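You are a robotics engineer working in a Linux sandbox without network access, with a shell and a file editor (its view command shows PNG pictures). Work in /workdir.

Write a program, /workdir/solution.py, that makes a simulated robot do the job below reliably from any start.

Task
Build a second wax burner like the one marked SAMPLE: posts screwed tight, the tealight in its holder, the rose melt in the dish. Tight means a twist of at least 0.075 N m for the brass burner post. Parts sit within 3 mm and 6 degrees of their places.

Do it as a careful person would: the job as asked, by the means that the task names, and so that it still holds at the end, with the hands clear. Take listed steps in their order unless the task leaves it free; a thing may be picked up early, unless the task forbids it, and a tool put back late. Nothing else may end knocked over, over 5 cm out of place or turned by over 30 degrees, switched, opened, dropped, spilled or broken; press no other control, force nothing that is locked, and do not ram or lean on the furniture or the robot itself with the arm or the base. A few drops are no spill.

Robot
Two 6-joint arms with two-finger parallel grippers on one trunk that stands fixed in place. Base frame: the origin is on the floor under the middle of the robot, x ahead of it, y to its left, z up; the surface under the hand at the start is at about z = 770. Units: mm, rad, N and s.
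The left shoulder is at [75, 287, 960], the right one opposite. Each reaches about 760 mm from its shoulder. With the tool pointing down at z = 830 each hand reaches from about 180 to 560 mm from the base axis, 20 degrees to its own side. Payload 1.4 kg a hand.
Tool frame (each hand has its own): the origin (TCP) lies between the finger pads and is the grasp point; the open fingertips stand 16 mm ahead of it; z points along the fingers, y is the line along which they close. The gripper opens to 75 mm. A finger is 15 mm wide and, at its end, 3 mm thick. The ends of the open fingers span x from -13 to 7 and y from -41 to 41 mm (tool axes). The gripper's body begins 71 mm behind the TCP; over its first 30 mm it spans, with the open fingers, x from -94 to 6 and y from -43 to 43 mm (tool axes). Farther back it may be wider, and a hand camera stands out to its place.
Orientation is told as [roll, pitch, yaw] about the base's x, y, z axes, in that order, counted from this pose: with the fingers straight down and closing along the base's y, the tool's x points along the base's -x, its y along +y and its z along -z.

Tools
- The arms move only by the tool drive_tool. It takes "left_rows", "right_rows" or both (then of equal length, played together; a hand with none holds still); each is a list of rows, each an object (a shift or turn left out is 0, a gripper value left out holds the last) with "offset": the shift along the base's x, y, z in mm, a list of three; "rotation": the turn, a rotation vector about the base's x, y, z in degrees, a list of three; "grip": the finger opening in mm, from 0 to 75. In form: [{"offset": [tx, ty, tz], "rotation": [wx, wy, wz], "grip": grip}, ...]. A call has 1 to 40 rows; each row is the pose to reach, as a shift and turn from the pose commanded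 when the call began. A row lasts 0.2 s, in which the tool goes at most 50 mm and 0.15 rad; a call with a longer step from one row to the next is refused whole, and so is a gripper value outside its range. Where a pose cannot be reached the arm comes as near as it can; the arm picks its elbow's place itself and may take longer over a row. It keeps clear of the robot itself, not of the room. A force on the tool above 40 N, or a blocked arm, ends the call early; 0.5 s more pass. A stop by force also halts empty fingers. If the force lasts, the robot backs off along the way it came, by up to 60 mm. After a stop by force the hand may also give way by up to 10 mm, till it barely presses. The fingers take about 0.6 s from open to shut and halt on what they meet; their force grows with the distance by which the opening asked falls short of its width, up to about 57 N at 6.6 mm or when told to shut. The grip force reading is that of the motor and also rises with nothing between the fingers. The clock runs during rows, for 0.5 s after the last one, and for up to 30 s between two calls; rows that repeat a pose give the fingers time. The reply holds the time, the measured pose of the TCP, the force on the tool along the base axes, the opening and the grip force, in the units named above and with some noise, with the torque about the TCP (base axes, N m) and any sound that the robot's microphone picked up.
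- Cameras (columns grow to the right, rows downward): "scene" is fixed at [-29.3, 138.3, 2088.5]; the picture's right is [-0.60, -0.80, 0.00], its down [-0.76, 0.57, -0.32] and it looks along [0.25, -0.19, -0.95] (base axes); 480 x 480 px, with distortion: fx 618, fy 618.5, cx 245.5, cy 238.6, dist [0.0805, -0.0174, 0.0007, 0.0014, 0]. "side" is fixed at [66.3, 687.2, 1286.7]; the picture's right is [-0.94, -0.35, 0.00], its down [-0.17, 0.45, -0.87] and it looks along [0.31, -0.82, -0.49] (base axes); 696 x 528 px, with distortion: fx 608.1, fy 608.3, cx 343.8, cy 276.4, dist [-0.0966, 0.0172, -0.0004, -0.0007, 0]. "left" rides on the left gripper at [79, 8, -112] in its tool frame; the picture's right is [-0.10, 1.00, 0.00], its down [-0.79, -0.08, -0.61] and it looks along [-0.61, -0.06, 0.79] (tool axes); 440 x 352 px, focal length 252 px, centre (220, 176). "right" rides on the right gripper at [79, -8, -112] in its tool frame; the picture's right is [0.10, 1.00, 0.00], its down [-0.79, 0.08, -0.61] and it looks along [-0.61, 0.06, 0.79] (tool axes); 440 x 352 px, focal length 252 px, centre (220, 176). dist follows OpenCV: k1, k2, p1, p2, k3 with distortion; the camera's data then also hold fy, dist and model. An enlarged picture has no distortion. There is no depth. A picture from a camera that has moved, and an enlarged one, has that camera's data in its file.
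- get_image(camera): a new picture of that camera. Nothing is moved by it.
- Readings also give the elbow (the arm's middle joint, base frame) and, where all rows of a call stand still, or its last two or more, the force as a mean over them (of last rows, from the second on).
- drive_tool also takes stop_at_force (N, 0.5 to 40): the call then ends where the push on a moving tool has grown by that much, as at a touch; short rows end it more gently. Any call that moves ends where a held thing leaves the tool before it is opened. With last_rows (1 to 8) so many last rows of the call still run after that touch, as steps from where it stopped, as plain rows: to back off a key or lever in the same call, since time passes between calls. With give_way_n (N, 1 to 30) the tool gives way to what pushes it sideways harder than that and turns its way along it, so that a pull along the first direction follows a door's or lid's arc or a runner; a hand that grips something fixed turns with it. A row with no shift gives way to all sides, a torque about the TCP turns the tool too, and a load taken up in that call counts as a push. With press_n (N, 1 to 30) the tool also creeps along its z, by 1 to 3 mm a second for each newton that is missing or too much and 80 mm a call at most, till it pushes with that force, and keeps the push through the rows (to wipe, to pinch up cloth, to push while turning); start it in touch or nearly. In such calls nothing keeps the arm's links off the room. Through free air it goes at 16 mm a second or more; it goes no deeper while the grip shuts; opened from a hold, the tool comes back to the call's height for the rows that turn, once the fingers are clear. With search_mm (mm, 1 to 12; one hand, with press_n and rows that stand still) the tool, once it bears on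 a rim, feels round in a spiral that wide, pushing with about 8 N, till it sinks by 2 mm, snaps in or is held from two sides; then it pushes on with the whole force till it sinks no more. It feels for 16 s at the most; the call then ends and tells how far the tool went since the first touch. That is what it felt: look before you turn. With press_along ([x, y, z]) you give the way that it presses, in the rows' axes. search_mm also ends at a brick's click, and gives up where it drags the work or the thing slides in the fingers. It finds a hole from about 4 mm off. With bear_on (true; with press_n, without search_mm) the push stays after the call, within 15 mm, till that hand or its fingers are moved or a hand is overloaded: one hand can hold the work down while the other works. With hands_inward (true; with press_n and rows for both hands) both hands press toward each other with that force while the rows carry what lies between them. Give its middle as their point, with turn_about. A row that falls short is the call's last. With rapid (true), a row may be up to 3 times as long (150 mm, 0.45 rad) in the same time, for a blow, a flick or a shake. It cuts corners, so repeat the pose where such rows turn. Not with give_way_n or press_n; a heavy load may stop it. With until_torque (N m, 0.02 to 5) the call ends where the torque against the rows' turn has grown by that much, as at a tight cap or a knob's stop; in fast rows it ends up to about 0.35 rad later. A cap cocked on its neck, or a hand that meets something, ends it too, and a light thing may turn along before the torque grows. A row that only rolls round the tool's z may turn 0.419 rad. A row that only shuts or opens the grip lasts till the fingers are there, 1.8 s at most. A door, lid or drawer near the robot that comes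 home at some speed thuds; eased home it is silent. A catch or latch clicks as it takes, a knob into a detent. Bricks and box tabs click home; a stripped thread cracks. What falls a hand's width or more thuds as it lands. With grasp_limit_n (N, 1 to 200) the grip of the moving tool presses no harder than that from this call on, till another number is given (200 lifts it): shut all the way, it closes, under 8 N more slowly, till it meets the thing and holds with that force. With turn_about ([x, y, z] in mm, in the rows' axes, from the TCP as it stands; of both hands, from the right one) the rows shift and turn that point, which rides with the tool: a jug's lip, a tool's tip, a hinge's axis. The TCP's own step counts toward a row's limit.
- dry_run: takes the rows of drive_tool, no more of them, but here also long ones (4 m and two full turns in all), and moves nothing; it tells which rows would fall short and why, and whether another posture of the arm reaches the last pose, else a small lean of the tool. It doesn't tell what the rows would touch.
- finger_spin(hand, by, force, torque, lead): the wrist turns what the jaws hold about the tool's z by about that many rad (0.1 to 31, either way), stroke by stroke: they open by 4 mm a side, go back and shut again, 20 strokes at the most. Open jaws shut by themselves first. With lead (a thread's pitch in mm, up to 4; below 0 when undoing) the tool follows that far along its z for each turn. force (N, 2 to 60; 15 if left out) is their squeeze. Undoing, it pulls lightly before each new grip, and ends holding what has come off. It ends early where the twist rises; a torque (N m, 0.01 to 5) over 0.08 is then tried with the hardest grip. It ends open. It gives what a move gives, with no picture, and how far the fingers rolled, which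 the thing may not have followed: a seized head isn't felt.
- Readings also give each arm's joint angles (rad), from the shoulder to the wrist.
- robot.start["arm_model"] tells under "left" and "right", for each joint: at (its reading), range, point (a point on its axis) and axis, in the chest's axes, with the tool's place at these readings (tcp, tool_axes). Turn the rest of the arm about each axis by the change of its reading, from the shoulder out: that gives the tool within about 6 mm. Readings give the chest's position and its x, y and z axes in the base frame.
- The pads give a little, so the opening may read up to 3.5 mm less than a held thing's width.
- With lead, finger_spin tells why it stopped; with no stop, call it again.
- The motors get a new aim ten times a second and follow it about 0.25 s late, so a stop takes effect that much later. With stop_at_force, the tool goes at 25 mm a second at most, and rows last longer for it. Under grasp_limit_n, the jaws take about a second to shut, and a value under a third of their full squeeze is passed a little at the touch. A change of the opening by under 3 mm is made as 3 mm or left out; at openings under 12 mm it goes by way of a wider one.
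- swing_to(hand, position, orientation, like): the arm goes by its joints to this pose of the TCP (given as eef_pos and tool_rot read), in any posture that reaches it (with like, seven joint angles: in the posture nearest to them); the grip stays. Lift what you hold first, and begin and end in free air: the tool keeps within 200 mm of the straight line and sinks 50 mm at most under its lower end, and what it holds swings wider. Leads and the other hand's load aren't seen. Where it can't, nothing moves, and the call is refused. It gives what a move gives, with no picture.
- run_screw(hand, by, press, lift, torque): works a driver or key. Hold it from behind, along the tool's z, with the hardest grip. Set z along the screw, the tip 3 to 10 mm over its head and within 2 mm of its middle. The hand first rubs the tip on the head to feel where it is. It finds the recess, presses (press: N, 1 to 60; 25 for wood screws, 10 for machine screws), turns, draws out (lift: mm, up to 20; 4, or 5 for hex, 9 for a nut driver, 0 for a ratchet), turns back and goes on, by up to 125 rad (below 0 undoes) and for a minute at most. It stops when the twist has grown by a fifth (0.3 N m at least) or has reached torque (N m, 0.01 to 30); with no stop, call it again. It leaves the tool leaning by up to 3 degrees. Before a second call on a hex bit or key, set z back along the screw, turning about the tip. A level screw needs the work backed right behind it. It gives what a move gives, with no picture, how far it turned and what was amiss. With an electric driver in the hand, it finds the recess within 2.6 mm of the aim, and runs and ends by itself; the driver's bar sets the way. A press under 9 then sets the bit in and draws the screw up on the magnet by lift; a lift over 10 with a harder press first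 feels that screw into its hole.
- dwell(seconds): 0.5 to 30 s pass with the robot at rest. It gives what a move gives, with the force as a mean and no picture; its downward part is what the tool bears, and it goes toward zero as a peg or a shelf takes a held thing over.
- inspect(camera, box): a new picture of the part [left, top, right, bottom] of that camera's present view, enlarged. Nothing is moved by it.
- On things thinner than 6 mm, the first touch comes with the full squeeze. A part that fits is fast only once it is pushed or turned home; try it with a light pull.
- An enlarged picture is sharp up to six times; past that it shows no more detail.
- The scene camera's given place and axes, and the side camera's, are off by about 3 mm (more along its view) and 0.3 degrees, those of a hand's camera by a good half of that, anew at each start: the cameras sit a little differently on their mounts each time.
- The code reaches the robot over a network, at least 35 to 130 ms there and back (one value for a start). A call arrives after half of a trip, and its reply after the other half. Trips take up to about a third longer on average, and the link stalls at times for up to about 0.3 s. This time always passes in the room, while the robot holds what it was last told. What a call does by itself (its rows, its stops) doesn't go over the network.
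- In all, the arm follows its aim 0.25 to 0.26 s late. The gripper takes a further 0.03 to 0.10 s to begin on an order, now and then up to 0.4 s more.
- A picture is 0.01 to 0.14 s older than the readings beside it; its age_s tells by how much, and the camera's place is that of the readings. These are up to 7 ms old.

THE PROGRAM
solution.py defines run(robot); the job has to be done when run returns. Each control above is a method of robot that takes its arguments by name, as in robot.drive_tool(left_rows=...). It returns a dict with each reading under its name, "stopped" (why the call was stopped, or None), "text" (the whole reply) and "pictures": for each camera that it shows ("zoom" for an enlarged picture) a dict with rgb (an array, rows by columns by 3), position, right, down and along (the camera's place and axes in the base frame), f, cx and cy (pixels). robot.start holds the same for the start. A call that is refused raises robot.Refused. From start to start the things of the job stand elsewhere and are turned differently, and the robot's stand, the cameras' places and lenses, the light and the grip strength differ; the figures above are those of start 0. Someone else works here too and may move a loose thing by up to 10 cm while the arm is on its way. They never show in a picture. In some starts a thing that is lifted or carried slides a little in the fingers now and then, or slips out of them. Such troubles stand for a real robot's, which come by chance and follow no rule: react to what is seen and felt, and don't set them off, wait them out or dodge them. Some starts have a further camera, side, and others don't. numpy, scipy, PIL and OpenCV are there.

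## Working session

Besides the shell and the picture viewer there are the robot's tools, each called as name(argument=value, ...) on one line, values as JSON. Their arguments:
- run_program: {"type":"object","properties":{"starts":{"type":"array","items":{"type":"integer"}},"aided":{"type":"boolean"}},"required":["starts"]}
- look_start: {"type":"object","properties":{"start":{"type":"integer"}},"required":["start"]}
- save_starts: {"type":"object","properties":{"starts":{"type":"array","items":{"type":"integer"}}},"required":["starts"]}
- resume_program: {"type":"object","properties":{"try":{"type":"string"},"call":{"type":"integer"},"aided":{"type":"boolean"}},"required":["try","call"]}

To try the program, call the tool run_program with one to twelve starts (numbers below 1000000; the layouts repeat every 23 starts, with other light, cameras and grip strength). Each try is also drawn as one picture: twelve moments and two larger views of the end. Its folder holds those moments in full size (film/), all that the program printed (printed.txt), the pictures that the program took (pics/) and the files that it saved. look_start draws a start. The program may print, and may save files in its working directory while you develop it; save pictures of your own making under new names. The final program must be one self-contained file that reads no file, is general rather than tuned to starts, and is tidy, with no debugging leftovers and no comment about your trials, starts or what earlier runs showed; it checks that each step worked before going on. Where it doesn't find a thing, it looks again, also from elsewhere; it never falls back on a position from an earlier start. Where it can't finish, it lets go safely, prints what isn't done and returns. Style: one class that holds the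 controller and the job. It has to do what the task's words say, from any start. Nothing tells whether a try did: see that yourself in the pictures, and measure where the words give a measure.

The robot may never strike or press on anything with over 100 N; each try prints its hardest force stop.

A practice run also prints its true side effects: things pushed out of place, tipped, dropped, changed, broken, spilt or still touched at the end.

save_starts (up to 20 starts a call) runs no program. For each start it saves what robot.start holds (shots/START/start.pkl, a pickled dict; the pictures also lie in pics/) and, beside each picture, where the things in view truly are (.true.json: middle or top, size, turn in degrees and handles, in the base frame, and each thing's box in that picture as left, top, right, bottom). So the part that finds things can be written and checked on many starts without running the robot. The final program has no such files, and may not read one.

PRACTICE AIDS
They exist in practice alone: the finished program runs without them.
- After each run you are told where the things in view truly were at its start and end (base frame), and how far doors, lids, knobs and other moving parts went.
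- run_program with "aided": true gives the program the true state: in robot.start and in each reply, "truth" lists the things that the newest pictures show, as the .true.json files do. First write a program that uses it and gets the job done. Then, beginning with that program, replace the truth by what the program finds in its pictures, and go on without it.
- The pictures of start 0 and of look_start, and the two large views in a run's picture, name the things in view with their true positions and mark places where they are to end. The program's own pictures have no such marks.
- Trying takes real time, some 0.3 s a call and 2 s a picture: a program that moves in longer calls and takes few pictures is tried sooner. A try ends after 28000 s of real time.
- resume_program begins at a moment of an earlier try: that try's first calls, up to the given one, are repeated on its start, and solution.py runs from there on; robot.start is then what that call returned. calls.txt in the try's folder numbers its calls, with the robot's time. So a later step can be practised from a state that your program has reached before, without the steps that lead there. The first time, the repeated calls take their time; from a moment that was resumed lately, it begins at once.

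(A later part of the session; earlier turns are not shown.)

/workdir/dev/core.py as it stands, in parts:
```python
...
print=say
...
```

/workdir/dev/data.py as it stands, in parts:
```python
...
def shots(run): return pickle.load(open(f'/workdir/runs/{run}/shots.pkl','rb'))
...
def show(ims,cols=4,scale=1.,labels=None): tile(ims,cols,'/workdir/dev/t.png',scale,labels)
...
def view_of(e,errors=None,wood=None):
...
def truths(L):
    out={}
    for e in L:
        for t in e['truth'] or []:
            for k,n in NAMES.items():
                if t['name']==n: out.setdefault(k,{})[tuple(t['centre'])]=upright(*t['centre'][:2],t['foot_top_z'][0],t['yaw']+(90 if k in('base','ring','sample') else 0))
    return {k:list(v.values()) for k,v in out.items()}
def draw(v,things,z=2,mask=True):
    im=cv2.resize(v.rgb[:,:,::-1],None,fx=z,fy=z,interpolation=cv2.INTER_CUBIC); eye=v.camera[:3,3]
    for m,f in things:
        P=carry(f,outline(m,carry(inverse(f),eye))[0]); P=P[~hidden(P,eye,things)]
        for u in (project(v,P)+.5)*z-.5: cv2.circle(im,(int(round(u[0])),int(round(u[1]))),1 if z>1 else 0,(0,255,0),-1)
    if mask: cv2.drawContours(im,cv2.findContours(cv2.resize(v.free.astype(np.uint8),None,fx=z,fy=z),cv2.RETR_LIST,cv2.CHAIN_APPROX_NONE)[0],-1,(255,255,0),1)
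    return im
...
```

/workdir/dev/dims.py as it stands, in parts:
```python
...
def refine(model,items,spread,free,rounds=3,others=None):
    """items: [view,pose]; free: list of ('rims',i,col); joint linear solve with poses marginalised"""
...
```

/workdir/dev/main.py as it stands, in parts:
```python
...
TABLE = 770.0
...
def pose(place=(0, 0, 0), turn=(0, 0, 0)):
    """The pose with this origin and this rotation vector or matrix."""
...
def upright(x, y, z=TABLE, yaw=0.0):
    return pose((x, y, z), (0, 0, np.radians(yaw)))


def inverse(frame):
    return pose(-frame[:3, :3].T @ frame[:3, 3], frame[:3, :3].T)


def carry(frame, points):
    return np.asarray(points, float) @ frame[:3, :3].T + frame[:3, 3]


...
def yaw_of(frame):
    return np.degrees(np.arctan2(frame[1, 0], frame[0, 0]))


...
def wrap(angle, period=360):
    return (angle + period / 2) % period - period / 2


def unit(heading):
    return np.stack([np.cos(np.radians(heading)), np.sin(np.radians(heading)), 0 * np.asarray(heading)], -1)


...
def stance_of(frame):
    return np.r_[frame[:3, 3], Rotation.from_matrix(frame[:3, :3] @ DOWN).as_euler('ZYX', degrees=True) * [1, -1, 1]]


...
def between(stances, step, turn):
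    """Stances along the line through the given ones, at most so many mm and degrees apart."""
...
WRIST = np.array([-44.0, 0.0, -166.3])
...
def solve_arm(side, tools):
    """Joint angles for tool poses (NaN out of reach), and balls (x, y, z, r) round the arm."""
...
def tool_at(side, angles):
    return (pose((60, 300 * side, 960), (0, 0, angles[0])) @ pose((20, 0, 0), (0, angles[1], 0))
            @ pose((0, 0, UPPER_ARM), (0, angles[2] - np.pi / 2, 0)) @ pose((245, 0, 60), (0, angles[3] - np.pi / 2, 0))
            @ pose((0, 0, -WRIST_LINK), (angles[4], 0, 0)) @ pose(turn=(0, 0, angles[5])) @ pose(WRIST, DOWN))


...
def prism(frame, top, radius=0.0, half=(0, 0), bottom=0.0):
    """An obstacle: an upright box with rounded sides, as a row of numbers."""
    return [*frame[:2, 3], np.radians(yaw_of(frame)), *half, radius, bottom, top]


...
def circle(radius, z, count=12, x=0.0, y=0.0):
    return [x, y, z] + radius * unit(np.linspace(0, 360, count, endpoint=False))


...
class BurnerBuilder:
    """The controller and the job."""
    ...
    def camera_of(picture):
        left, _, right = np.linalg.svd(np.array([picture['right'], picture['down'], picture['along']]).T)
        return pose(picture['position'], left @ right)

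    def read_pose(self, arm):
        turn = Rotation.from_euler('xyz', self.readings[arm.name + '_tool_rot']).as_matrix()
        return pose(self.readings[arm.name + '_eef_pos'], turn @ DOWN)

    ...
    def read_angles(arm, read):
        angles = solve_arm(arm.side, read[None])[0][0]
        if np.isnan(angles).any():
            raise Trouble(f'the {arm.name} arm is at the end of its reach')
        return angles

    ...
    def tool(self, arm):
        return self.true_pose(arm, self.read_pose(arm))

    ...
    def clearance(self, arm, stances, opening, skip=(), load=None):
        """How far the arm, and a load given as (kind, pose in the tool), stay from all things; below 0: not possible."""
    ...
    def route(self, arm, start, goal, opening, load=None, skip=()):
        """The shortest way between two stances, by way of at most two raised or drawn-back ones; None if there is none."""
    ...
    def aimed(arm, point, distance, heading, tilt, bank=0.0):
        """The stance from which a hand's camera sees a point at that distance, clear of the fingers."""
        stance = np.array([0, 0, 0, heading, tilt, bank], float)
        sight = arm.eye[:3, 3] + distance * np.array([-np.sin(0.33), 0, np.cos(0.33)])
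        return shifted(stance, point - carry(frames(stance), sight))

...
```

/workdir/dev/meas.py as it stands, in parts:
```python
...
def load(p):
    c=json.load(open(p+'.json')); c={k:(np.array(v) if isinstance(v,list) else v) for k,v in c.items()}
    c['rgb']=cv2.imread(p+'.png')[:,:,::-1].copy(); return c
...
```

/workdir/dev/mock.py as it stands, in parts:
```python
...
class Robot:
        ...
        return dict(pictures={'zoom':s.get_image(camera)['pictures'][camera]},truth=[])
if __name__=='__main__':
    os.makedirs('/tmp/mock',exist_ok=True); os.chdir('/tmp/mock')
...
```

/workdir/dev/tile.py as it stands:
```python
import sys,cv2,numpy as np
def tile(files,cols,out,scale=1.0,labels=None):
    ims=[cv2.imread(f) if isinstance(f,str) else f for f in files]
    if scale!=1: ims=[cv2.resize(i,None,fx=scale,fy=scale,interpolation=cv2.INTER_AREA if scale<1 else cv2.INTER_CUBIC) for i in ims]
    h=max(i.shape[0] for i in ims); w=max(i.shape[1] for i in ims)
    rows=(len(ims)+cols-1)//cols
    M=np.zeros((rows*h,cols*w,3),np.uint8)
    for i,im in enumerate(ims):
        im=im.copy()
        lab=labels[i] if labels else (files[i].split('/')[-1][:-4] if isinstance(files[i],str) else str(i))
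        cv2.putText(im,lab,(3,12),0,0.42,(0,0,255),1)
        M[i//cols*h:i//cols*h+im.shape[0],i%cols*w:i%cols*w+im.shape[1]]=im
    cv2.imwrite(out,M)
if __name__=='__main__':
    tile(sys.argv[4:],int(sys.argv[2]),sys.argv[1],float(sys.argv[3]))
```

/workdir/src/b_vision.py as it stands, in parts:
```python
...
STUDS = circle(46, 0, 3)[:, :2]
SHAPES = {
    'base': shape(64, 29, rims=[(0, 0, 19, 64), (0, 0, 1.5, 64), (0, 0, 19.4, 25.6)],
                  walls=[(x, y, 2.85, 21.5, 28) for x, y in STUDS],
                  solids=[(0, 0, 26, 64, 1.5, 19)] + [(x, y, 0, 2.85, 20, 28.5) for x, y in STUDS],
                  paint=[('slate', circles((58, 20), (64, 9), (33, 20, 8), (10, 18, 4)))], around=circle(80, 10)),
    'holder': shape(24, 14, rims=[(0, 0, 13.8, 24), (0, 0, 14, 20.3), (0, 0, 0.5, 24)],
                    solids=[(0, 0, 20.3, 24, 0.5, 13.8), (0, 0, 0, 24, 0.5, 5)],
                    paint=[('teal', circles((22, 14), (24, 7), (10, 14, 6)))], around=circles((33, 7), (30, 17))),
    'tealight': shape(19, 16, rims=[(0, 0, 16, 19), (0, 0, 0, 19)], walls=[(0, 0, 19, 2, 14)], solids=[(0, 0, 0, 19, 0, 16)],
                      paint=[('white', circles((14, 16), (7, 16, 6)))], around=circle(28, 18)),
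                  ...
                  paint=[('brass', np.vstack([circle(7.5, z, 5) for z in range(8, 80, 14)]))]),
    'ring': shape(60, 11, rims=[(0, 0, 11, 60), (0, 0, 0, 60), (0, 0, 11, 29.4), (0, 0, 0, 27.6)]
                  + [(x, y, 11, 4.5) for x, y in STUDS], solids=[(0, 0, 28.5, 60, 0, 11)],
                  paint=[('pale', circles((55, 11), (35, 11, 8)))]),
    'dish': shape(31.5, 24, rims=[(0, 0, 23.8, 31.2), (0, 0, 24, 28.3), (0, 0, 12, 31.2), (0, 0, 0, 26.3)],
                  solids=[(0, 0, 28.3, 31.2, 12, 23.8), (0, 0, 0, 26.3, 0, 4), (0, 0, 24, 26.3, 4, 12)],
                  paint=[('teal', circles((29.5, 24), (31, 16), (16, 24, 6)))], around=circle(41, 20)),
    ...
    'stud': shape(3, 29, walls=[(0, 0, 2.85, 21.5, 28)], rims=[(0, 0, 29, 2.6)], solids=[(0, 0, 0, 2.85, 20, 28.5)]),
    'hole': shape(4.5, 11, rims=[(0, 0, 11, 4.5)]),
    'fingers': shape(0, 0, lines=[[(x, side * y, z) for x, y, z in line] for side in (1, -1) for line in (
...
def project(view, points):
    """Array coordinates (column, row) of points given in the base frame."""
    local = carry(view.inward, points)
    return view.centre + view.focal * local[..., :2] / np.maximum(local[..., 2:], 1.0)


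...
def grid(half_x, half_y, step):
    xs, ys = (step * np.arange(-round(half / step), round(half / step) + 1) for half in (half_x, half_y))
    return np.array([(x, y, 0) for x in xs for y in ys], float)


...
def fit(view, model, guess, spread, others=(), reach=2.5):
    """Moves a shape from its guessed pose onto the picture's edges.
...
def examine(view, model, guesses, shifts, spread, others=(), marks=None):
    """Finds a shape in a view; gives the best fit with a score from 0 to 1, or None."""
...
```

resume_program(try="015_start122", call=107, aided=true)

```text
start 122: the program ran to its end; ended at 175 s after 3 calls; force stops 0; side effects: none; picture: runs/016_start122/film.png
truly, at the start (base frame, mm): slate burner base middle [480.0, 51.0, 784.0], turned 120.0 degrees; tealight holder middle [310.0, -96.0, 777.0], turned -5.0 degrees; tealight middle [355.0, -219.0, 778.0], turned 91.0 degrees; wooden burner ring middle [465.0, -156.0, 776.0], turned -101.0 degrees; melting dish middle [337.0, 78.0, 782.0], turned -88.0 degrees; wax rose melt middle [433.0, 419.0, 787.0], turned -27.0 degrees; brass burner post middle [415.0, 313.0, 824.0], turned -69.0 degrees; brass burner post middle [434.0, 262.0, 824.0], turned -69.0 degrees; brass burner post middle [454.0, 210.0, 824.0], turned -69.0 degrees; post block middle [434.0, 262.0, 781.0], turned -69.0 degrees; small candle box middle [628.0, 240.0, 1147.0], turned -95.0 degrees; small candle box middle [618.0, 330.0, 1147.0], turned -85.0 degrees; small candle box middle [618.0, 140.0, 1147.0], turned -92.0 degrees; small candle box middle [628.0, 420.0, 1147.0], turned -90.0 degrees; sample wax burner middle [632.0, -130.0, 846.0], turned -90.0 degrees; top hutch drawer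 middle [427.0, -200.0, 604.0], slid to 0.0 (shut 0.0, open 368.0)
truly, at the end (base frame, mm): slate burner base middle [480.0, 51.0, 784.0], turned 120.0 degrees; tealight holder middle [310.0, -96.0, 777.0], turned -5.0 degrees; tealight middle [355.0, -219.0, 778.0], turned 91.0 degrees; wooden burner ring middle [465.0, -156.0, 776.0], turned -101.0 degrees; melting dish middle [337.0, 78.0, 782.0], turned -88.0 degrees; wax rose melt middle [433.0, 419.0, 787.0], turned -27.0 degrees; brass burner post middle [415.0, 313.0, 824.0], turned -69.0 degrees; brass burner post middle [434.0, 262.0, 824.0], turned -69.0 degrees; brass burner post middle [454.0, 210.0, 824.0], turned -69.0 degrees; post block middle [434.0, 262.0, 781.0], turned -69.0 degrees; measuring jug middle [414.0, -483.0, 830.0], turned 70.0 degrees; small candle box middle [618.0, 330.0, 1147.0], turned -85.0 degrees; small candle box middle [628.0, 420.0, 1147.0], turned -90.0 degrees; small candle box middle [628.0, 240.0, 1147.0], turned -95.0 degrees; small candle box middle [618.0, 140.0, 1147.0], turned -92.0 degrees
truly, parts that move: top hutch drawer slides from 0 (shut) to 368 (open) mm: 0 at the start, 0 to 0 on the way, 0 at the end
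```

```bash
cd /workdir/dev && cat ../runs/016_start122/log.txt; cat > t.py <<'E'
from data import *
s=pickle.load(open('../runs/016_start122/start.pkl','rb')); P=pickle.load(open('../runs/016_start122/pics.pkl','rb'))
L=shots('015_start122'); arm=[e['arm'] for e in L if e['arm'] and e['arm'].name=='left'][-1]
j=BurnerBuilder.__new__(BurnerBuilder); j.readings=s
read=j.read_pose(arm); T=j.tool(arm); print(stance_of(read),stance_of(T))
print(solve_arm(1,read[None])[0]); a,b=solve_arm(1,(pose(-arm.errors[6:])@T)[None]); print(b[0])
ims=[P[c]['pictures'][c]['rgb'][:,:,::-1].copy() for c in P]
show(ims,3,1.)
E
python3 t.py
```

```text
{'left_eef_pos': [416.6, 387.4, 895.9], 'left_tool_rot': [0.033, 0.009, -0.837], 'left_force': [3.2, -1.3, 0.6], 'left_wrist_torque': [0.04, 0.03, 0.05], 'left_opening': 75.0, 'left_finger_force': 0.0, 'left_joint angles': [-0.129, 0.469, 0.0, 1.581, 1.068, 1.597, -0.967], 'left_elbow': [198.0, 318.1, 1195.1], "left joints allow a turn about the tool's z of": [1.047, -3.142]}
[416.6  387.4  895.9  -47.96  -0.52   1.89] [414.93 392.06 892.84 -45.14  -0.29  -0.9 ]
[[ 0.13  0.47  1.58  1.07  0.03 -0.97]]
[[ 437.73  380.44 1128.69   36.  ]
 [ 443.58  344.92 1128.69   36.  ]
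 [ 498.71  372.24 1053.76   39.  ]
 [ 439.51  362.49 1054.7    34.  ]
 [ 484.48  369.89 1090.99   30.  ]
 [ 392.57  354.76 1141.76   38.  ]
 [ 344.5   346.84 1154.83   38.  ]
 [ 272.38  334.97 1174.44   38.  ]]
```

View /workdir/dev/t.png

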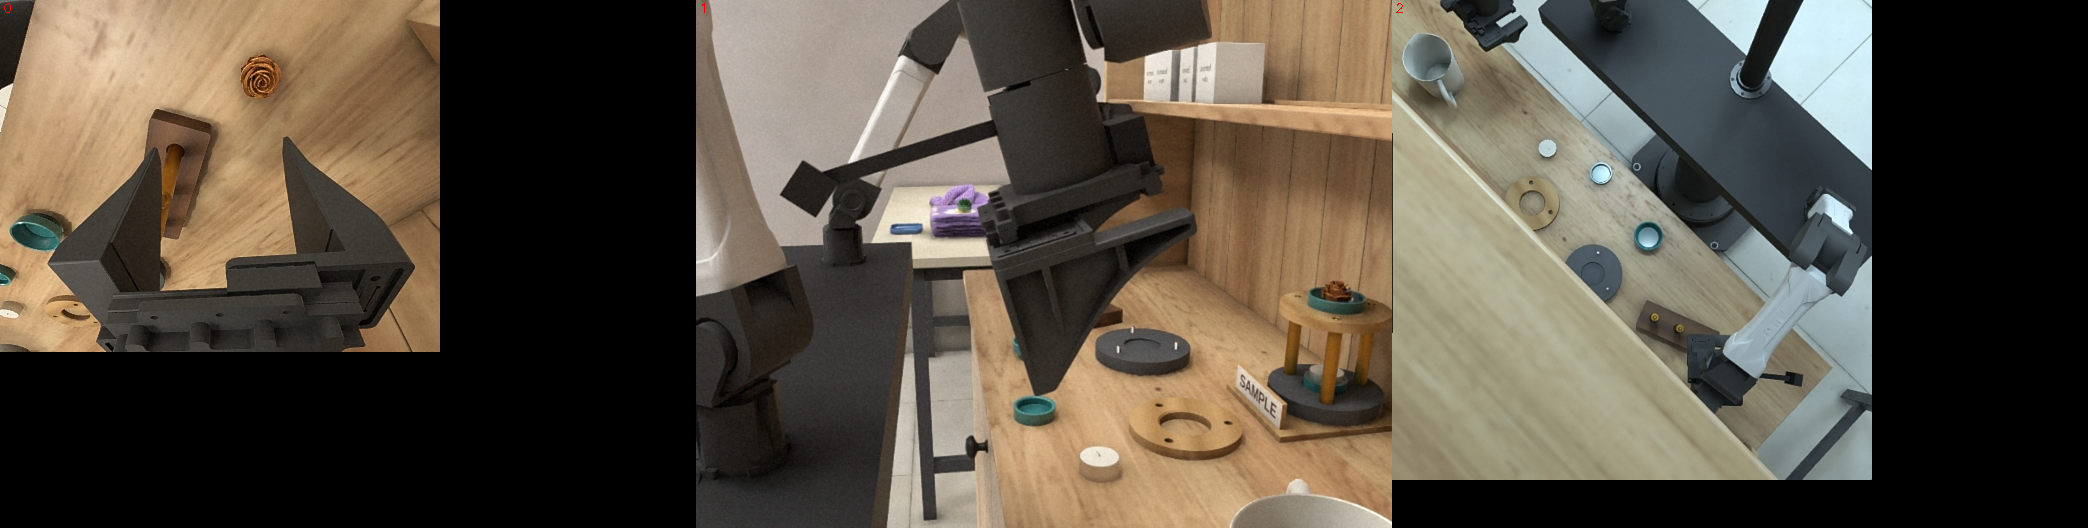

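```bash
cd /workdir/dev && cat > t.py <<'E'
from data import *
import mock
s=pickle.load(open('../runs/016_start122/start.pkl','rb')); P=pickle.load(open('../runs/016_start122/pics.pkl','rb'))
L=shots('015_start122'); e=L[-1]; arm=[e['arm'] for e in L if e['arm'] and e['arm'].name=='left'][-1]; print(e['cam'])
j=BurnerBuilder(mock.Robot(122)); j.readings=s
for n,p in e['parts'].items(): j.parts[n].pose=p.pose
x,y=j.parts['sample'].pose[:2,3]
j.furniture=[prism(upright(x, y), TABLE - 0.5, half=(2000, 2000), bottom=-1000),prism(upright(x + 575, y), 2000, half=(500, 2000)),prism(upright(x + 400, y), 2000, half=(500, 2000), bottom=TABLE + 315),prism(upright(x + 360, y + 660), 2000, half=(500, 30))]
p=j.parts['rose']; Q=p.pose[:3,3]+[0,0,17]
S=np.array([j.aimed(arm,Q,d,h,t) for d in (170,210) for h in range(-90,91,15) for t in range(0,41,10)]); S=S[j.clearance(arm,S,75)>14]
g=S[S[:,4].argmin()]; st=stance_of(view_of(e).tool); print(st,g,j.clearance(arm,[g],75)); w=j.route(arm,st,g,75); print(w); path=between([st,*w],30,6.5); print(path[12:], j.clearance(arm,path,75)[12:])
# where is the hand truly: scene camera
pic=P['scene']['pictures']['scene']; C=j.camera_of(pic); im=cv2.resize(pic['rgb'][:,:,::-1],None,fx=4,fy=4,interpolation=cv2.INTER_CUBIC)
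def pr(X):
    K=np.array([[pic['f'],0,pic['cx']-.5],[0,pic.get('fy',pic['f']),pic['cy']-.5],[0,0,1]]); u=cv2.projectPoints(carry(inverse(C),X).reshape(-1,3),np.zeros(3),np.zeros(3),K,np.array(pic['dist']))[0][:,0]; return (u+.5)*4
T=j.tool(arm); b=solve_arm(1,(pose(-arm.errors[6:])@T)[None])[1][0]
for B in b:
    for u in pr(B[:3]+circle(B[3],0,40)): cv2.circle(im,tuple(u.astype(int)),1,(0,255,0),-1)
for u in pr(np.c_[np.full(50,540.),np.linspace(0,500,50),np.full(50,1087.)]): cv2.circle(im,tuple(u.astype(int)),1,(0,0,255),-1)
for u in pr(np.c_[np.full(50,540.),np.linspace(0,500,50),np.full(50,1107.)]): cv2.circle(im,tuple(u.astype(int)),1,(255,0,255),-1)
cv2.imwrite('t.png',im[900:1900,900:1900])
E
python3 t.py
```

```text
left
[338.42  90.53 832.18 -90.53  39.48   0.32] [458.42 394.07 833.   -45.     0.     0.  ] [20.84]
[array([298.46, 120.59, 902.18, -90.53,  39.48,   0.32]), array([408.42, 394.07, 903.  , -45.  ,   0.  ,   0.  ]), array([458.42, 394.07, 833.  , -45.  ,   0.  ,   0.  ])]
[[408.42 394.07 903.   -45.     0.     0.  ]
 [425.09 394.07 879.67 -45.     0.     0.  ]
 [441.75 394.07 856.34 -45.     0.     0.  ]
 [458.42 394.07 833.   -45.     0.     0.  ]] [21.15 19.91 15.5  20.84]
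```

View /workdir/dev/t.png

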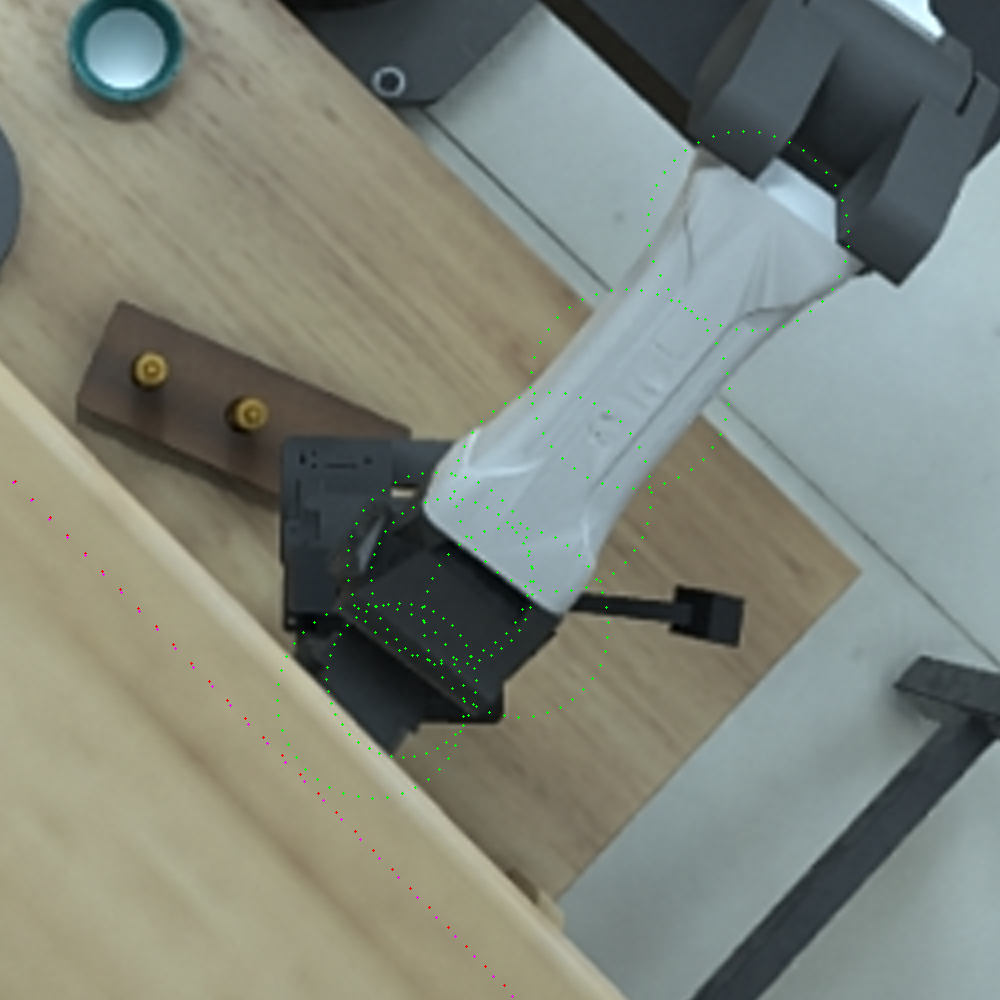

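```bash
cd /workdir && python3 - <<'E'
import re
p='src/b_vision.py'; s=open(p).read()
s=s.replace("rims=[(0, 0, 13.8, 24), (0, 0, 14, 20.3), (0, 0, 0.5, 24)],\n                    solids=[(0, 0, 20.3, 24, 0.5, 13.8), (0, 0, 0, 24, 0.5, 5)]","rims=[(0, 0, 13.8, 23.9), (0, 0, 14, 21), (0, 0, 0.3, 23.8)],\n                    solids=[(0, 0, 21, 23.8, 0.3, 13.8), (0, 0, 0, 23.8, 0.3, 5)]")
s=s.replace("rims=[(0, 0, 16, 19), (0, 0, 0, 19)], walls=[(0, 0, 19, 2, 14)], solids=[(0, 0, 0, 19, 0, 16)]","rims=[(0, 0, 16.1, 18.95), (0, 0, 0, 18.9)], walls=[(0, 0, 18.9, 2, 14)], solids=[(0, 0, 0, 18.9, 0, 16)]")
s=s.replace("rims=[(0, 0, 11, 60), (0, 0, 0, 60), (0, 0, 11, 29.4), (0, 0, 0, 27.6)]\n                  + [(x, y, 11, 4.5) for x, y in STUDS], solids=[(0, 0, 28.5, 60, 0, 11)]","rims=[(0, 0, 11, 59.9), (0, 0, 0.3, 59.9), (0, 0, 11, 29.45), (0, 0, 0.3, 27.45)]\n                  + [(x, y, 11, 4.3) for x, y in STUDS], solids=[(0, 0, 29.4, 59.9, 0.3, 11), (0, 0, 27.45, 59.9, 0.3, 9)]")
s=s.replace("rims=[(0, 0, 11, 4.5)])","rims=[(0, 0, 11, 4.3)])")
s=s.replace("rims=[(0, 0, 23.8, 31.2), (0, 0, 24, 28.3), (0, 0, 12, 31.2), (0, 0, 0, 26.3)],\n                  solids=[(0, 0, 28.3, 31.2, 12, 23.8), (0, 0, 0, 26.3, 0, 4), (0, 0, 24, 26.3, 4, 12)]","rims=[(0, 0, 24, 31.25), (0, 0, 24, 28.15), (0, 0, 12.1, 30.9), (0, 0, 0, 22)],\n                  solids=[(0, 0, 28.15, 30.9, 12.1, 24), (0, 0, 0, 22, 0, 4), (0, 0, 24, 26, 6, 12.1)]")
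open(p,'w').write(s)
E
dev/mk >/dev/null; cd dev; cat > t.py <<'E'
from data import *
from dims import refine
R=['015_start122','015_start128','015_start129','015_start132']
D={r:shots(r) for r in R}
def items(kind,tag=None):
    out=[]
    for r in R:
        for e in D[r]:
            if e['tag']=='hover '+kind:
                v=view_of(e,wood=np.median(e['arm'].woods,0)); 
                s=examine(v,SHAPES[kind],[e['guess']],grid(12,12,3),(4,4,3,.3,.3,2 if kind=='ring' else .01),marks=[SHAPES['hole']]*3 if kind=='ring' else None)
                if s: out.append([v,s.pose])
    return out
I=items('dish'); m=SHAPES['dish']; refine(m,I,(5,5,3,.2,.2,2),[('rims',3,3),('rims',3,2)],6)
ims=[]
for v,f in I[1::2]:
    im=cv2.convertScaleAbs(draw(v,[(m,fit(v,m,f,(5,5,3,.2,.2,2)).pose)],3,False),alpha=1.6); c=(project(v,f[:3,3])*3).astype(int); ims.append(im[max(0,c[1]-220):c[1]+180,max(0,c[0]-350):c[0]+350])
show(ims,2,1)
E
python3 t.py
```

```text
match 0.831 [21.85 -0.28]
match 0.834 [21.68 -0.46]
match 0.863 [22.04 -0.17]
match 0.837 [21.88 -0.32]
match 0.835 [21.7  -0.48]
match 0.864 [22.06 -0.15]
```

View /workdir/dev/t.png

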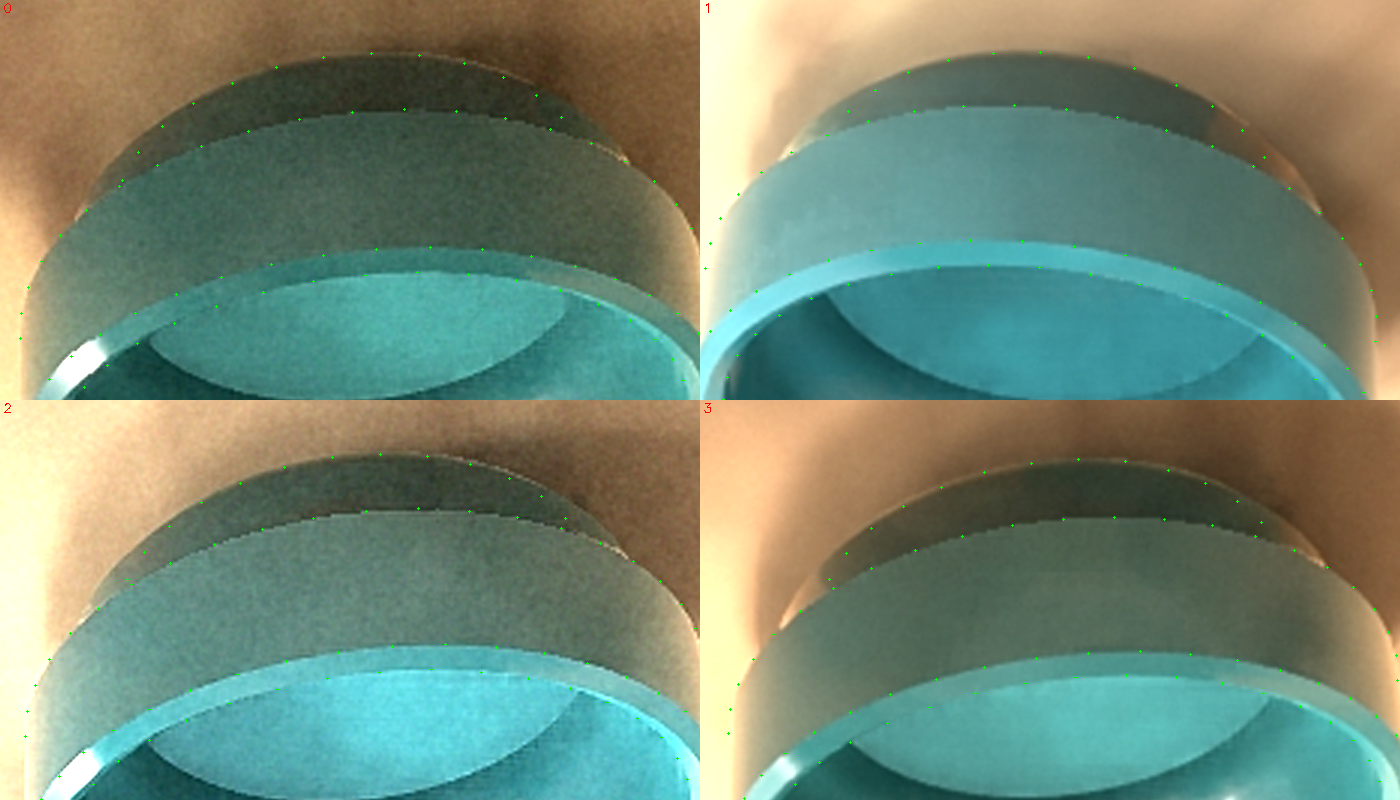

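```bash
cd /workdir/dev && cat > gather.py <<'E'
from data import *
def gather(r):
    L=shots(r); TR=truths(L); out=[]; last={}
    for e in L:
        if e['arm']: last[e['cam']]=e['arm']
    for e in L:
        kind=e['tag'].replace('hover ','')
        if kind not in('base','holder','dish','ring','tealight') or 'guess' not in e or e['pic']['f']<255: continue
        e=dict(e,arm=Record(**{**vars(e['arm']),'errors':last[e['cam']].errors})); v=view_of(e,wood=np.median(last[e['cam']].woods,0))
        T=TR[kind][0]; marks={'ring':[SHAPES['hole']]*3,'base':[SHAPES['stud']]*3}.get(kind)
        s=examine(v,SHAPES[kind],[T],grid(24,24,3),(8,8,6,1,1,2 if marks else .01),marks=marks)
        if not s or s.score<.6 or s.shown<.8: continue
        s2=fit(v,SHAPES[kind],s.pose,(8,8,8,2,2,2 if marks else .01),reach=1.2)
        out.append(dict(run=r,side=v.arm.side,kind=kind,q=BurnerBuilder.read_angles(v.arm,v.read),seen=v.arm.eye@v.inward@s2.pose,doubt=s2.doubt,true=T,hover='hover' in e['tag'],dist=np.linalg.norm(v.camera[:3,3]-T[:3,3])))
    return out
if __name__=='__main__':
    S=[]
    for r in sys.argv[2:]: S+=gather(r); print(r,len(S))
    pickle.dump(S,open(sys.argv[1],'wb'))
E
python3 gather.py g15.pkl 015_start122 015_start128 015_start129 015_start132
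cat > gfit.py <<'E'
from data import *
S=sum([pickle.load(open(f,'rb')) for f in sys.argv[1:]],[])
keys=sorted({(s['run'],s['side']) for s in S}); u=np.r_[[np.radians(1)]*6,1,1,1]
noise=np.diag(np.r_[.5,.5,.4,np.radians([.12,.12,.6])]**2)
for s in S: s['k']=keys.index((s['run'],s['side'])); s['W']=np.linalg.cholesky(np.linalg.inv(s['doubt']+noise)).T
def feats(side,q):
    T=tool_at(side,q); a=unit(np.degrees(q[0])); sh=np.array([60,300*side,960.]); tip=carry(T,(-44,0,-100))
    el=20+264*np.sin(q[1]); kn=(carry(T,WRIST)-sh)@a-74*0; r=(tip-sh)@a
    return el/200,(kn-el)/250,(r-kn)/100
def miss(s,e,g):
    q=s['q']+e[:6]*u[:6]; f=feats(s['side'],s['q'])
    q=q+np.radians([0,g[0]*f[0]+g[1]*f[1]+g[2]*f[2],g[3]*f[1]+g[4]*f[2],g[5]*f[2],g[6]*np.sin(q[4]),0])
    m=inverse(s['true'])@pose(e[6:])@tool_at(s['side'],q)@s['seen']
    return np.r_[m[:3,3],-m[1,2],m[0,2],np.radians(wrap(yaw_of(m),120)) if s['kind'] in('base','ring') else 0]
for ng in (0,7):
    def f(x):
        E=x[:9*len(keys)].reshape(-1,9); g=np.r_[x[9*len(keys):],np.zeros(7-ng)]
        return np.concatenate([s['W']@miss(s,E[s['k']],g) for s in S]+[x*.02])
    r=least_squares(f,np.zeros(9*len(keys)+ng),loss='soft_l1',f_scale=1.5,ftol=1e-4); E=r.x[:9*len(keys)].reshape(-1,9); g=np.r_[r.x[9*len(keys):],np.zeros(7-ng)]
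    print('cost',r.cost,g); print(E)
    for name,sel in (('base',lambda s:s['kind']=='base'),('hover',lambda s:s['hover'] and s['kind']!='base'),('far',lambda s:not s['hover'] and s['kind']!='base')):
        M=np.array([miss(s,E[s['k']],g) for s in S if sel(s)]); M[:,3:]*=57.3; print(name,len(M),'rms',np.sqrt((M**2).mean(0)),'mean',M.mean(0))
E
python3 gfit.py g15.pkl
```

```text
015_start122 30
015_start128 58
015_start129 88
015_start132 120
cost 687.6591363827107 [0. 0. 0. 0. 0. 0. 0.]
[[  0.08   0.27  -1.44  -2.37  -0.15  -1.71 -16.71  -3.32  -5.09]
 [  0.78   0.51   0.48   1.13  -1.81   0.8    4.29   2.94   2.45]
 [ -0.17  -0.09  -0.91  -0.28   0.8    2.34  -6.28  -1.07  -5.51]
 [  0.53   0.84   0.13  -0.27  -0.55   1.87  -2.78   0.63   4.28]
 [  0.32   0.2   -1.72   2.36  -1.38   1.05  -1.69   2.99  -6.46]
 [ -0.02   0.87  -1.48   3.17   1.85  -0.5    3.85  -4.24  -2.22]
 [  0.34  -0.27  -1.6    3.15  -0.78   0.4    3.19   0.14 -10.35]
 [  0.15   0.55   0.01  -0.99   0.35  -0.74  -5.     0.54   3.25]]
base 78 rms [1.16 1.1  0.75 0.17 0.14 0.93] mean [-0.21 -0.05  0.02 -0.07 -0.01  0.27]
hover 25 rms [1.32 1.23 1.12 0.48 0.52 0.18] mean [ 0.07 -0.28 -0.27 -0.1   0.09  0.06]
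far 17 rms [2.26 2.18 1.24 0.35 0.35 0.2 ] mean [-0.66 -0.37  0.65 -0.04  0.07 -0.04]
cost 548.4243778643458 [ 0.52  0.    0.36  0.32 -0.35  1.43 -0.21]
[[  0.04  -0.77  -0.63  -3.2   -0.15  -1.57 -15.51  -1.65  -4.05]
 [  0.74  -0.32   0.57   1.01  -1.75   0.97   5.97   1.88   1.47]
 [ -0.38  -1.02  -0.58  -0.79   0.86   2.49  -5.73   0.83  -5.54]
 [  0.54  -0.57   0.01   0.16  -0.59   1.83   0.14  -1.05  -0.77]
 [  0.41  -0.5   -0.77   1.21  -1.41   1.1    0.64   2.87  -3.06]
 [ -0.43  -0.7   -0.61   2.63   2.07  -0.09   8.7   -4.84  -3.77]
 [  0.36  -1.05  -0.96   2.18  -0.84   0.46   4.14   0.7   -8.25]
 [  0.04  -0.33   0.53  -1.63   0.52  -0.49  -3.14  -0.59   3.69]]
base 78 rms [0.88 0.97 0.63 0.17 0.13 0.96] mean [-0.09 -0.08  0.1  -0.07 -0.01  0.33]
hover 25 rms [0.86 0.89 1.   0.37 0.4  0.18] mean [ 0.08  0.12 -0.21 -0.06  0.08  0.07]
far 17 rms [1.53 1.77 1.17 0.33 0.37 0.14] mean [-0.22 -0.54  0.02 -0.    0.04 -0.01]
```

```bash
cd /workdir/dev && cat >> gfit.py <<'E'
if os.environ.get('V'):
  for s in S:
    if s['run'][-3:] in os.environ['V']:
        m=miss(s,E[s['k']],g); m[:3]=s['true'][:3,:3]@m[:3]; m[3:]=57.3*s['true'][:3,:3]@m[3:]; print(s['run'][-3:],'%2d %-8s %3.0f'%(s['side'],s['kind'],s['dist']),np.degrees(s['q']).round(0),m)
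E
sed -i 's/for ng in (0,7)/for ng in eval(os.environ.get("NG","0,7"))/' gfit.py; V="132 129" NG="0," python3 gfit.py g15.pkl | tail -62; cat cal.py | head -60
```

```text
129  1 base     479 [-41.   6. 111.  22.  -3.  -3.] [ 1.8  -0.63 -0.27 -0.04  0.15  0.33]
129  1 base     387 [-50.  42.  55.  49.  11.  17.] [ 0.13 -0.23 -0.57  0.01 -0.06 -0.04]
129  1 base     386 [-50.  43.  54.  50.  11.  17.] [-0.37 -0.45 -0.21 -0.01 -0.09  0.29]
129  1 base     385 [-50.  43.  54.  50.  11.  17.] [-0.06 -0.47 -0.18 -0.02 -0.06  0.24]
129  1 base     386 [-50.  43.  55.  50.  11.  17.] [ 0.44 -0.01  0.08 -0.06 -0.07  0.42]
129  1 base     386 [-50.  43.  54.  50.  11.  17.] [ 0.37  0.2   0.13 -0.03 -0.07  0.36]
129  1 base     386 [-50.  43.  54.  50.  11.  17.] [ 0.46  0.09  0.14 -0.06 -0.09  0.24]
129  1 base     386 [-50.  43.  54.  50.  11.  17.] [ 0.88  0.48 -0.05 -0.08 -0.07  0.35]
129  1 base     384 [-50.  34.  74.  34.  11.  39.] [ 1.92 -0.23  0.41 -0.05 -0.1   0.54]
129  1 base     386 [-57.  45.  54.  48.  24.  58.] [ 0.09 -0.91 -0.22 -0.03 -0.1   0.55]
129 -1 base     394 [ 23.   0. 112.  35. -12. -19.] [ 1.12 -0.   -0.28  0.05 -0.15 -2.64]
129 -1 base     398 [ 27.   9.  99.  46. -19.   3.] [-0.    0.12 -0.58  0.03 -0.16  1.52]
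129 -1 base     395 [ 33.  21.  82.  59. -27. -18.] [-1.07 -1.06 -0.21 -0.01 -0.17 -0.82]
129 -1 base     388 [ 33.   5. 111.  34. -27. -64.] [ 1.13  0.04  0.37  0.02 -0.09  0.17]
129 -1 base     385 [ 39.  19.  92.  49. -36. -86.] [ 0.05 -0.34  0.59 -0.04 -0.09  0.63]
129 -1 base     395 [  8.  -8. 125.  24.   6. -19.] [ 1.75 -0.21  0.03  0.11 -0.03 -2.55]
129 -1 base     398 [  4.   4. 104.  42.  11. -18.] [ 0.23 -0.06 -0.01  0.13  0.04  0.41]
129 -1 base     395 [ -4.  -1. 118.  30.  22.   4.] [ 1.49  1.07  0.28  0.16 -0.06  0.09]
129 -1 base     402 [  8.   2. 107.  40.   6.  46.] [-0.35  1.55 -0.62  0.1  -0.03 -0.47]
129  1 dish     390 [ -5. -13. 127.  29. -27. -32.] [-1.79  3.61  1.45 -0.    0.26  0.  ]
129  1 holder   479 [ -5. -13. 127.  29. -27. -32.] [-1.42  2.99  1.09  0.15  0.09  0.  ]
129  1 tealight 595 [ -5. -13. 127.  29. -27. -32.] [-2.15  3.93  2.26  0.76  0.68  0.  ]
129  1 ring     717 [ -5. -13. 127.  29. -27. -32.] [-0.9   2.07 -0.11  0.05  0.29  0.27]
129 -1 holder   182 [  42.   52.   66.   71.  -37. -107.] [-1.89 -0.08  1.29 -0.21  0.05  0.  ]
129 -1 tealight 181 [  2.  24. 111.  44.   1. -93.] [ 0.04  1.13 -1.23 -0.09  0.48  0.  ]
129 -1 tealight 180 [  27.   31.  103.   56.  -37. -108.] [-1.94  0.5   1.08  0.76  0.38  0.  ]
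129 -1 ring     175 [-16.  35.  94.  49.   1. -76.] [ 0.16  0.1  -0.93  0.06  0.33 -0.08]
129 -1 ring     174 [  5.  34.  98.  52. -37. -99.] [-0.61 -1.42 -0.58 -0.4   0.43 -0.04]
129  1 dish     185 [-56.  40.  84.  53.  -2. -34.] [-1.87 -0.35  0.08 -0.11  0.51  0.  ]
129  1 dish     182 [-40.  15. 128.   7. -30. -42.] [ 1.53  0.11 -0.96 -0.27  0.35  0.  ]
132  1 base     453 [ -6. -12. 126.  31. -25. -31.] [ 0.22 -1.14 -0.39  0.12  0.16  0.41]
132  1 base     388 [-38.  14.  93.  44.  14.  59.] [ 0.05 -0.62 -0.21 -0.08  0.19  0.18]
132  1 base     383 [-37.   2. 117.  23.  13.  41.] [ 1.42  1.19  0.16 -0.05  0.22  0.35]
132  1 base     384 [-24.  -1. 119.  22.  -6.  19.] [ 1.55  0.77 -0.17 -0.03  0.13  0.56]
132  1 base     383 [-13.   5. 112.  28. -21.  -2.] [ 0.93  0.44 -0.22  0.01  0.07 -0.12]
132  1 base     389 [-23.   9. 100.  40.  -6. -45.] [ 1.48  0.03 -0.33  0.08  0.14  0.61]
132  1 base     382 [-41.  17.  91.  46.  18.  -4.] [ 0.91 -0.39  0.3   0.04  0.23  0.28]
132  1 base     387 [-46.  29.  73.  60.  26.  17.] [ 0.33 -1.    0.42 -0.01  0.31  0.46]
132  1 base     390 [-52.  26.  83.  52.  35.  85.] [-1.06 -0.63 -0.02 -0.1   0.33  0.18]
132  1 base     393 [-48.  40.  53.  73.  29. 100.] [-0.6   1.8  -0.19 -0.2   0.35  0.34]
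132 -1 base     385 [ 46.  20.  89.  40. -17. -26.] [ 0.5   1.65 -0.15  0.18  0.01  3.16]
132 -1 base     383 [ 46.  14. 102.  29. -18. -49.] [ 1.52  1.85 -0.47  0.14 -0.04  3.14]
132 -1 base     384 [ 52.  32.  69.  55. -26. -46.] [-0.04 -0.14  0.22  0.08 -0.01  1.21]
132 -1 base     380 [ 53.  26.  85.  43. -30. -69.] [ 0.93  0.43  0.62  0.12 -0.02  1.84]
132 -1 base     382 [ 58.  45.  52.  67. -37. -91.] [ 0.1  -2.61  1.68  0.1   0.03  1.73]
132 -1 base     387 [ 49.  32.  68.  57. -22.  -4.] [ 0.64 -1.56  0.34  0.23  0.03 -1.73]
132 -1 base     392 [ 43.  21.  84.  45. -12.  16.] [ 0.38  0.36 -0.65  0.25  0.11  0.57]
132 -1 base     391 [35. 18. 88. 42. -1. 35.] [-0.61  1.38 -1.2   0.23  0.17  0.3 ]
132 -1 base     387 [ 36.   9. 108.  24.  -3. -29.] [ 1.06  3.51 -0.92  0.21 -0.   -1.49]
132  1 holder   393 [ -5. -12. 125.  33. -26. -32.] [-1.14  1.17  0.2   0.13 -0.11  0.  ]
132  1 holder   393 [ -5. -12. 125.  33. -26. -32.] [-1.26  1.51  0.44  0.19  0.02  0.  ]
132  1 tealight 593 [ -5. -12. 125.  33. -26. -32.] [-2.39  3.04  1.61  0.78  0.57  0.  ]
132  1 dish     459 [ 43.  -2. 115.  67. -42. -87.] [-3.25  6.66 -1.49  0.3   0.38  0.  ]
132  1 ring     337 [-46.  30.  79.  30.  -1.   1.] [ 0.86 -1.19  2.69 -0.44  0.06 -0.29]
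132  1 holder   174 [-46.  54.  62.  65.  -0. -43.] [-1.17 -0.85  1.37  0.09 -0.05  0.  ]
132  1 holder   171 [-30.  30. 108.  21. -34. -53.] [ 0.13 -0.51  1.29 -0.49  0.03  0.  ]
132 -1 tealight 176 [  0.  22. 115.  41.   1. -90.] [-0.22 -0.38 -2.13 -0.29  0.52  0.  ]
132 -1 tealight 171 [  27.   28.  107.   52.  -38. -105.] [-1.3  -1.46  0.25 -0.53  0.87  0.  ]
132 -1 ring     175 [  6.  49.  70.  59.   1. -96.] [-1.02 -0.91 -1.56  0.11  0.24  0.05]
132 -1 ring     165 [  24.   58.   55.   73.  -38. -102.] [-2.23 -1.75  0.99 -0.42  0.55  0.49]
132  1 dish     184 [-35.  29. 103.  48.  -1. -55.] [-0.86 -1.05  0.13 -0.23  0.68  0.  ]
132  1 dish     178 [-11.  18. 123.  31. -39. -76.] [-0.1   0.94 -0.27 -0.38  0.19  0.  ]
from core import *
from scipy.optimize import least_squares
C=pickle.load(open('dev/cal2.pkl','rb'))
def grav(sd,q):
    r2=264*np.sin(q[1]); f=np.pi/2-q[1]-q[2]; r3=245*np.cos(f)-60*np.sin(f); r4=np.cos(f-q[3])
    return np.array([0,(r2*2.7+r3*1.8+r4*150)/100,(r3*1.8+r4*150)/100,r4*1.5,np.sin(q[4]),0])
out={}
for run,s in (('006_start12',12),('006_start22',22)):
  st=pickle.load(open(f'shots/{s}/start.pkl','rb'))
  for h,sd in(('left',1),('right',-1)):
    Tc=inv(read_pose(st,h))@cam_pose(st['pictures'][h]); print(Tc[:3,3])
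    G=[c for c in C if c['run']==run and c['h']==h and c['qual']>.55]
    for c in G:
        c['qq']=joints(sd,c['read']@c['Tc']@inv(Tc)); c['g']=grav(sd,c['qq']); c['cam']=c['true']@c['Tc']
    for name,idx in (('off+mountpos',range(9)),('+basexyz',list(range(9))+[12,13,14]),('+mount rot',range(15)),('+sag',list(range(9))+list(range(19,23))),('all',range(24))):
        idx=list(idx)
        def res(x):
            y=np.zeros(24); y[idx]=x; R=[]
            for c in G:
                T=pose(y[12:15],rot(np.radians(y[15:18])/10))@tool(sd,c['qq']+np.radians(y[:6]+y[18:24]*c['g']/10))@pose(y[6:9],rot(np.radians(y[9:12])))
                true=c['cam']@inv(Tc); piv=carry(inv(true),c['B'][:3,3])
                R.append(np.r_[carry(T,piv)-carry(true,piv),3*np.degrees(rotvec(T[:3,:3]@true[:3,:3].T))])
            return np.r_[np.ravel(R),x*.1]
        r=least_squares(res,np.zeros(len(idx)),loss='soft_l1'); R=r.fun[:-len(idx)].reshape(-1,6)/[1,1,1,3,3,3]
        print(run,h,name,'mad',np.median(abs(R),0)*1.48,'\n     x',r.x)
        if name=='+basexyz': out[s,h]=r.x
pickle.dump(out,open('dev/calx.pkl','wb'))
```

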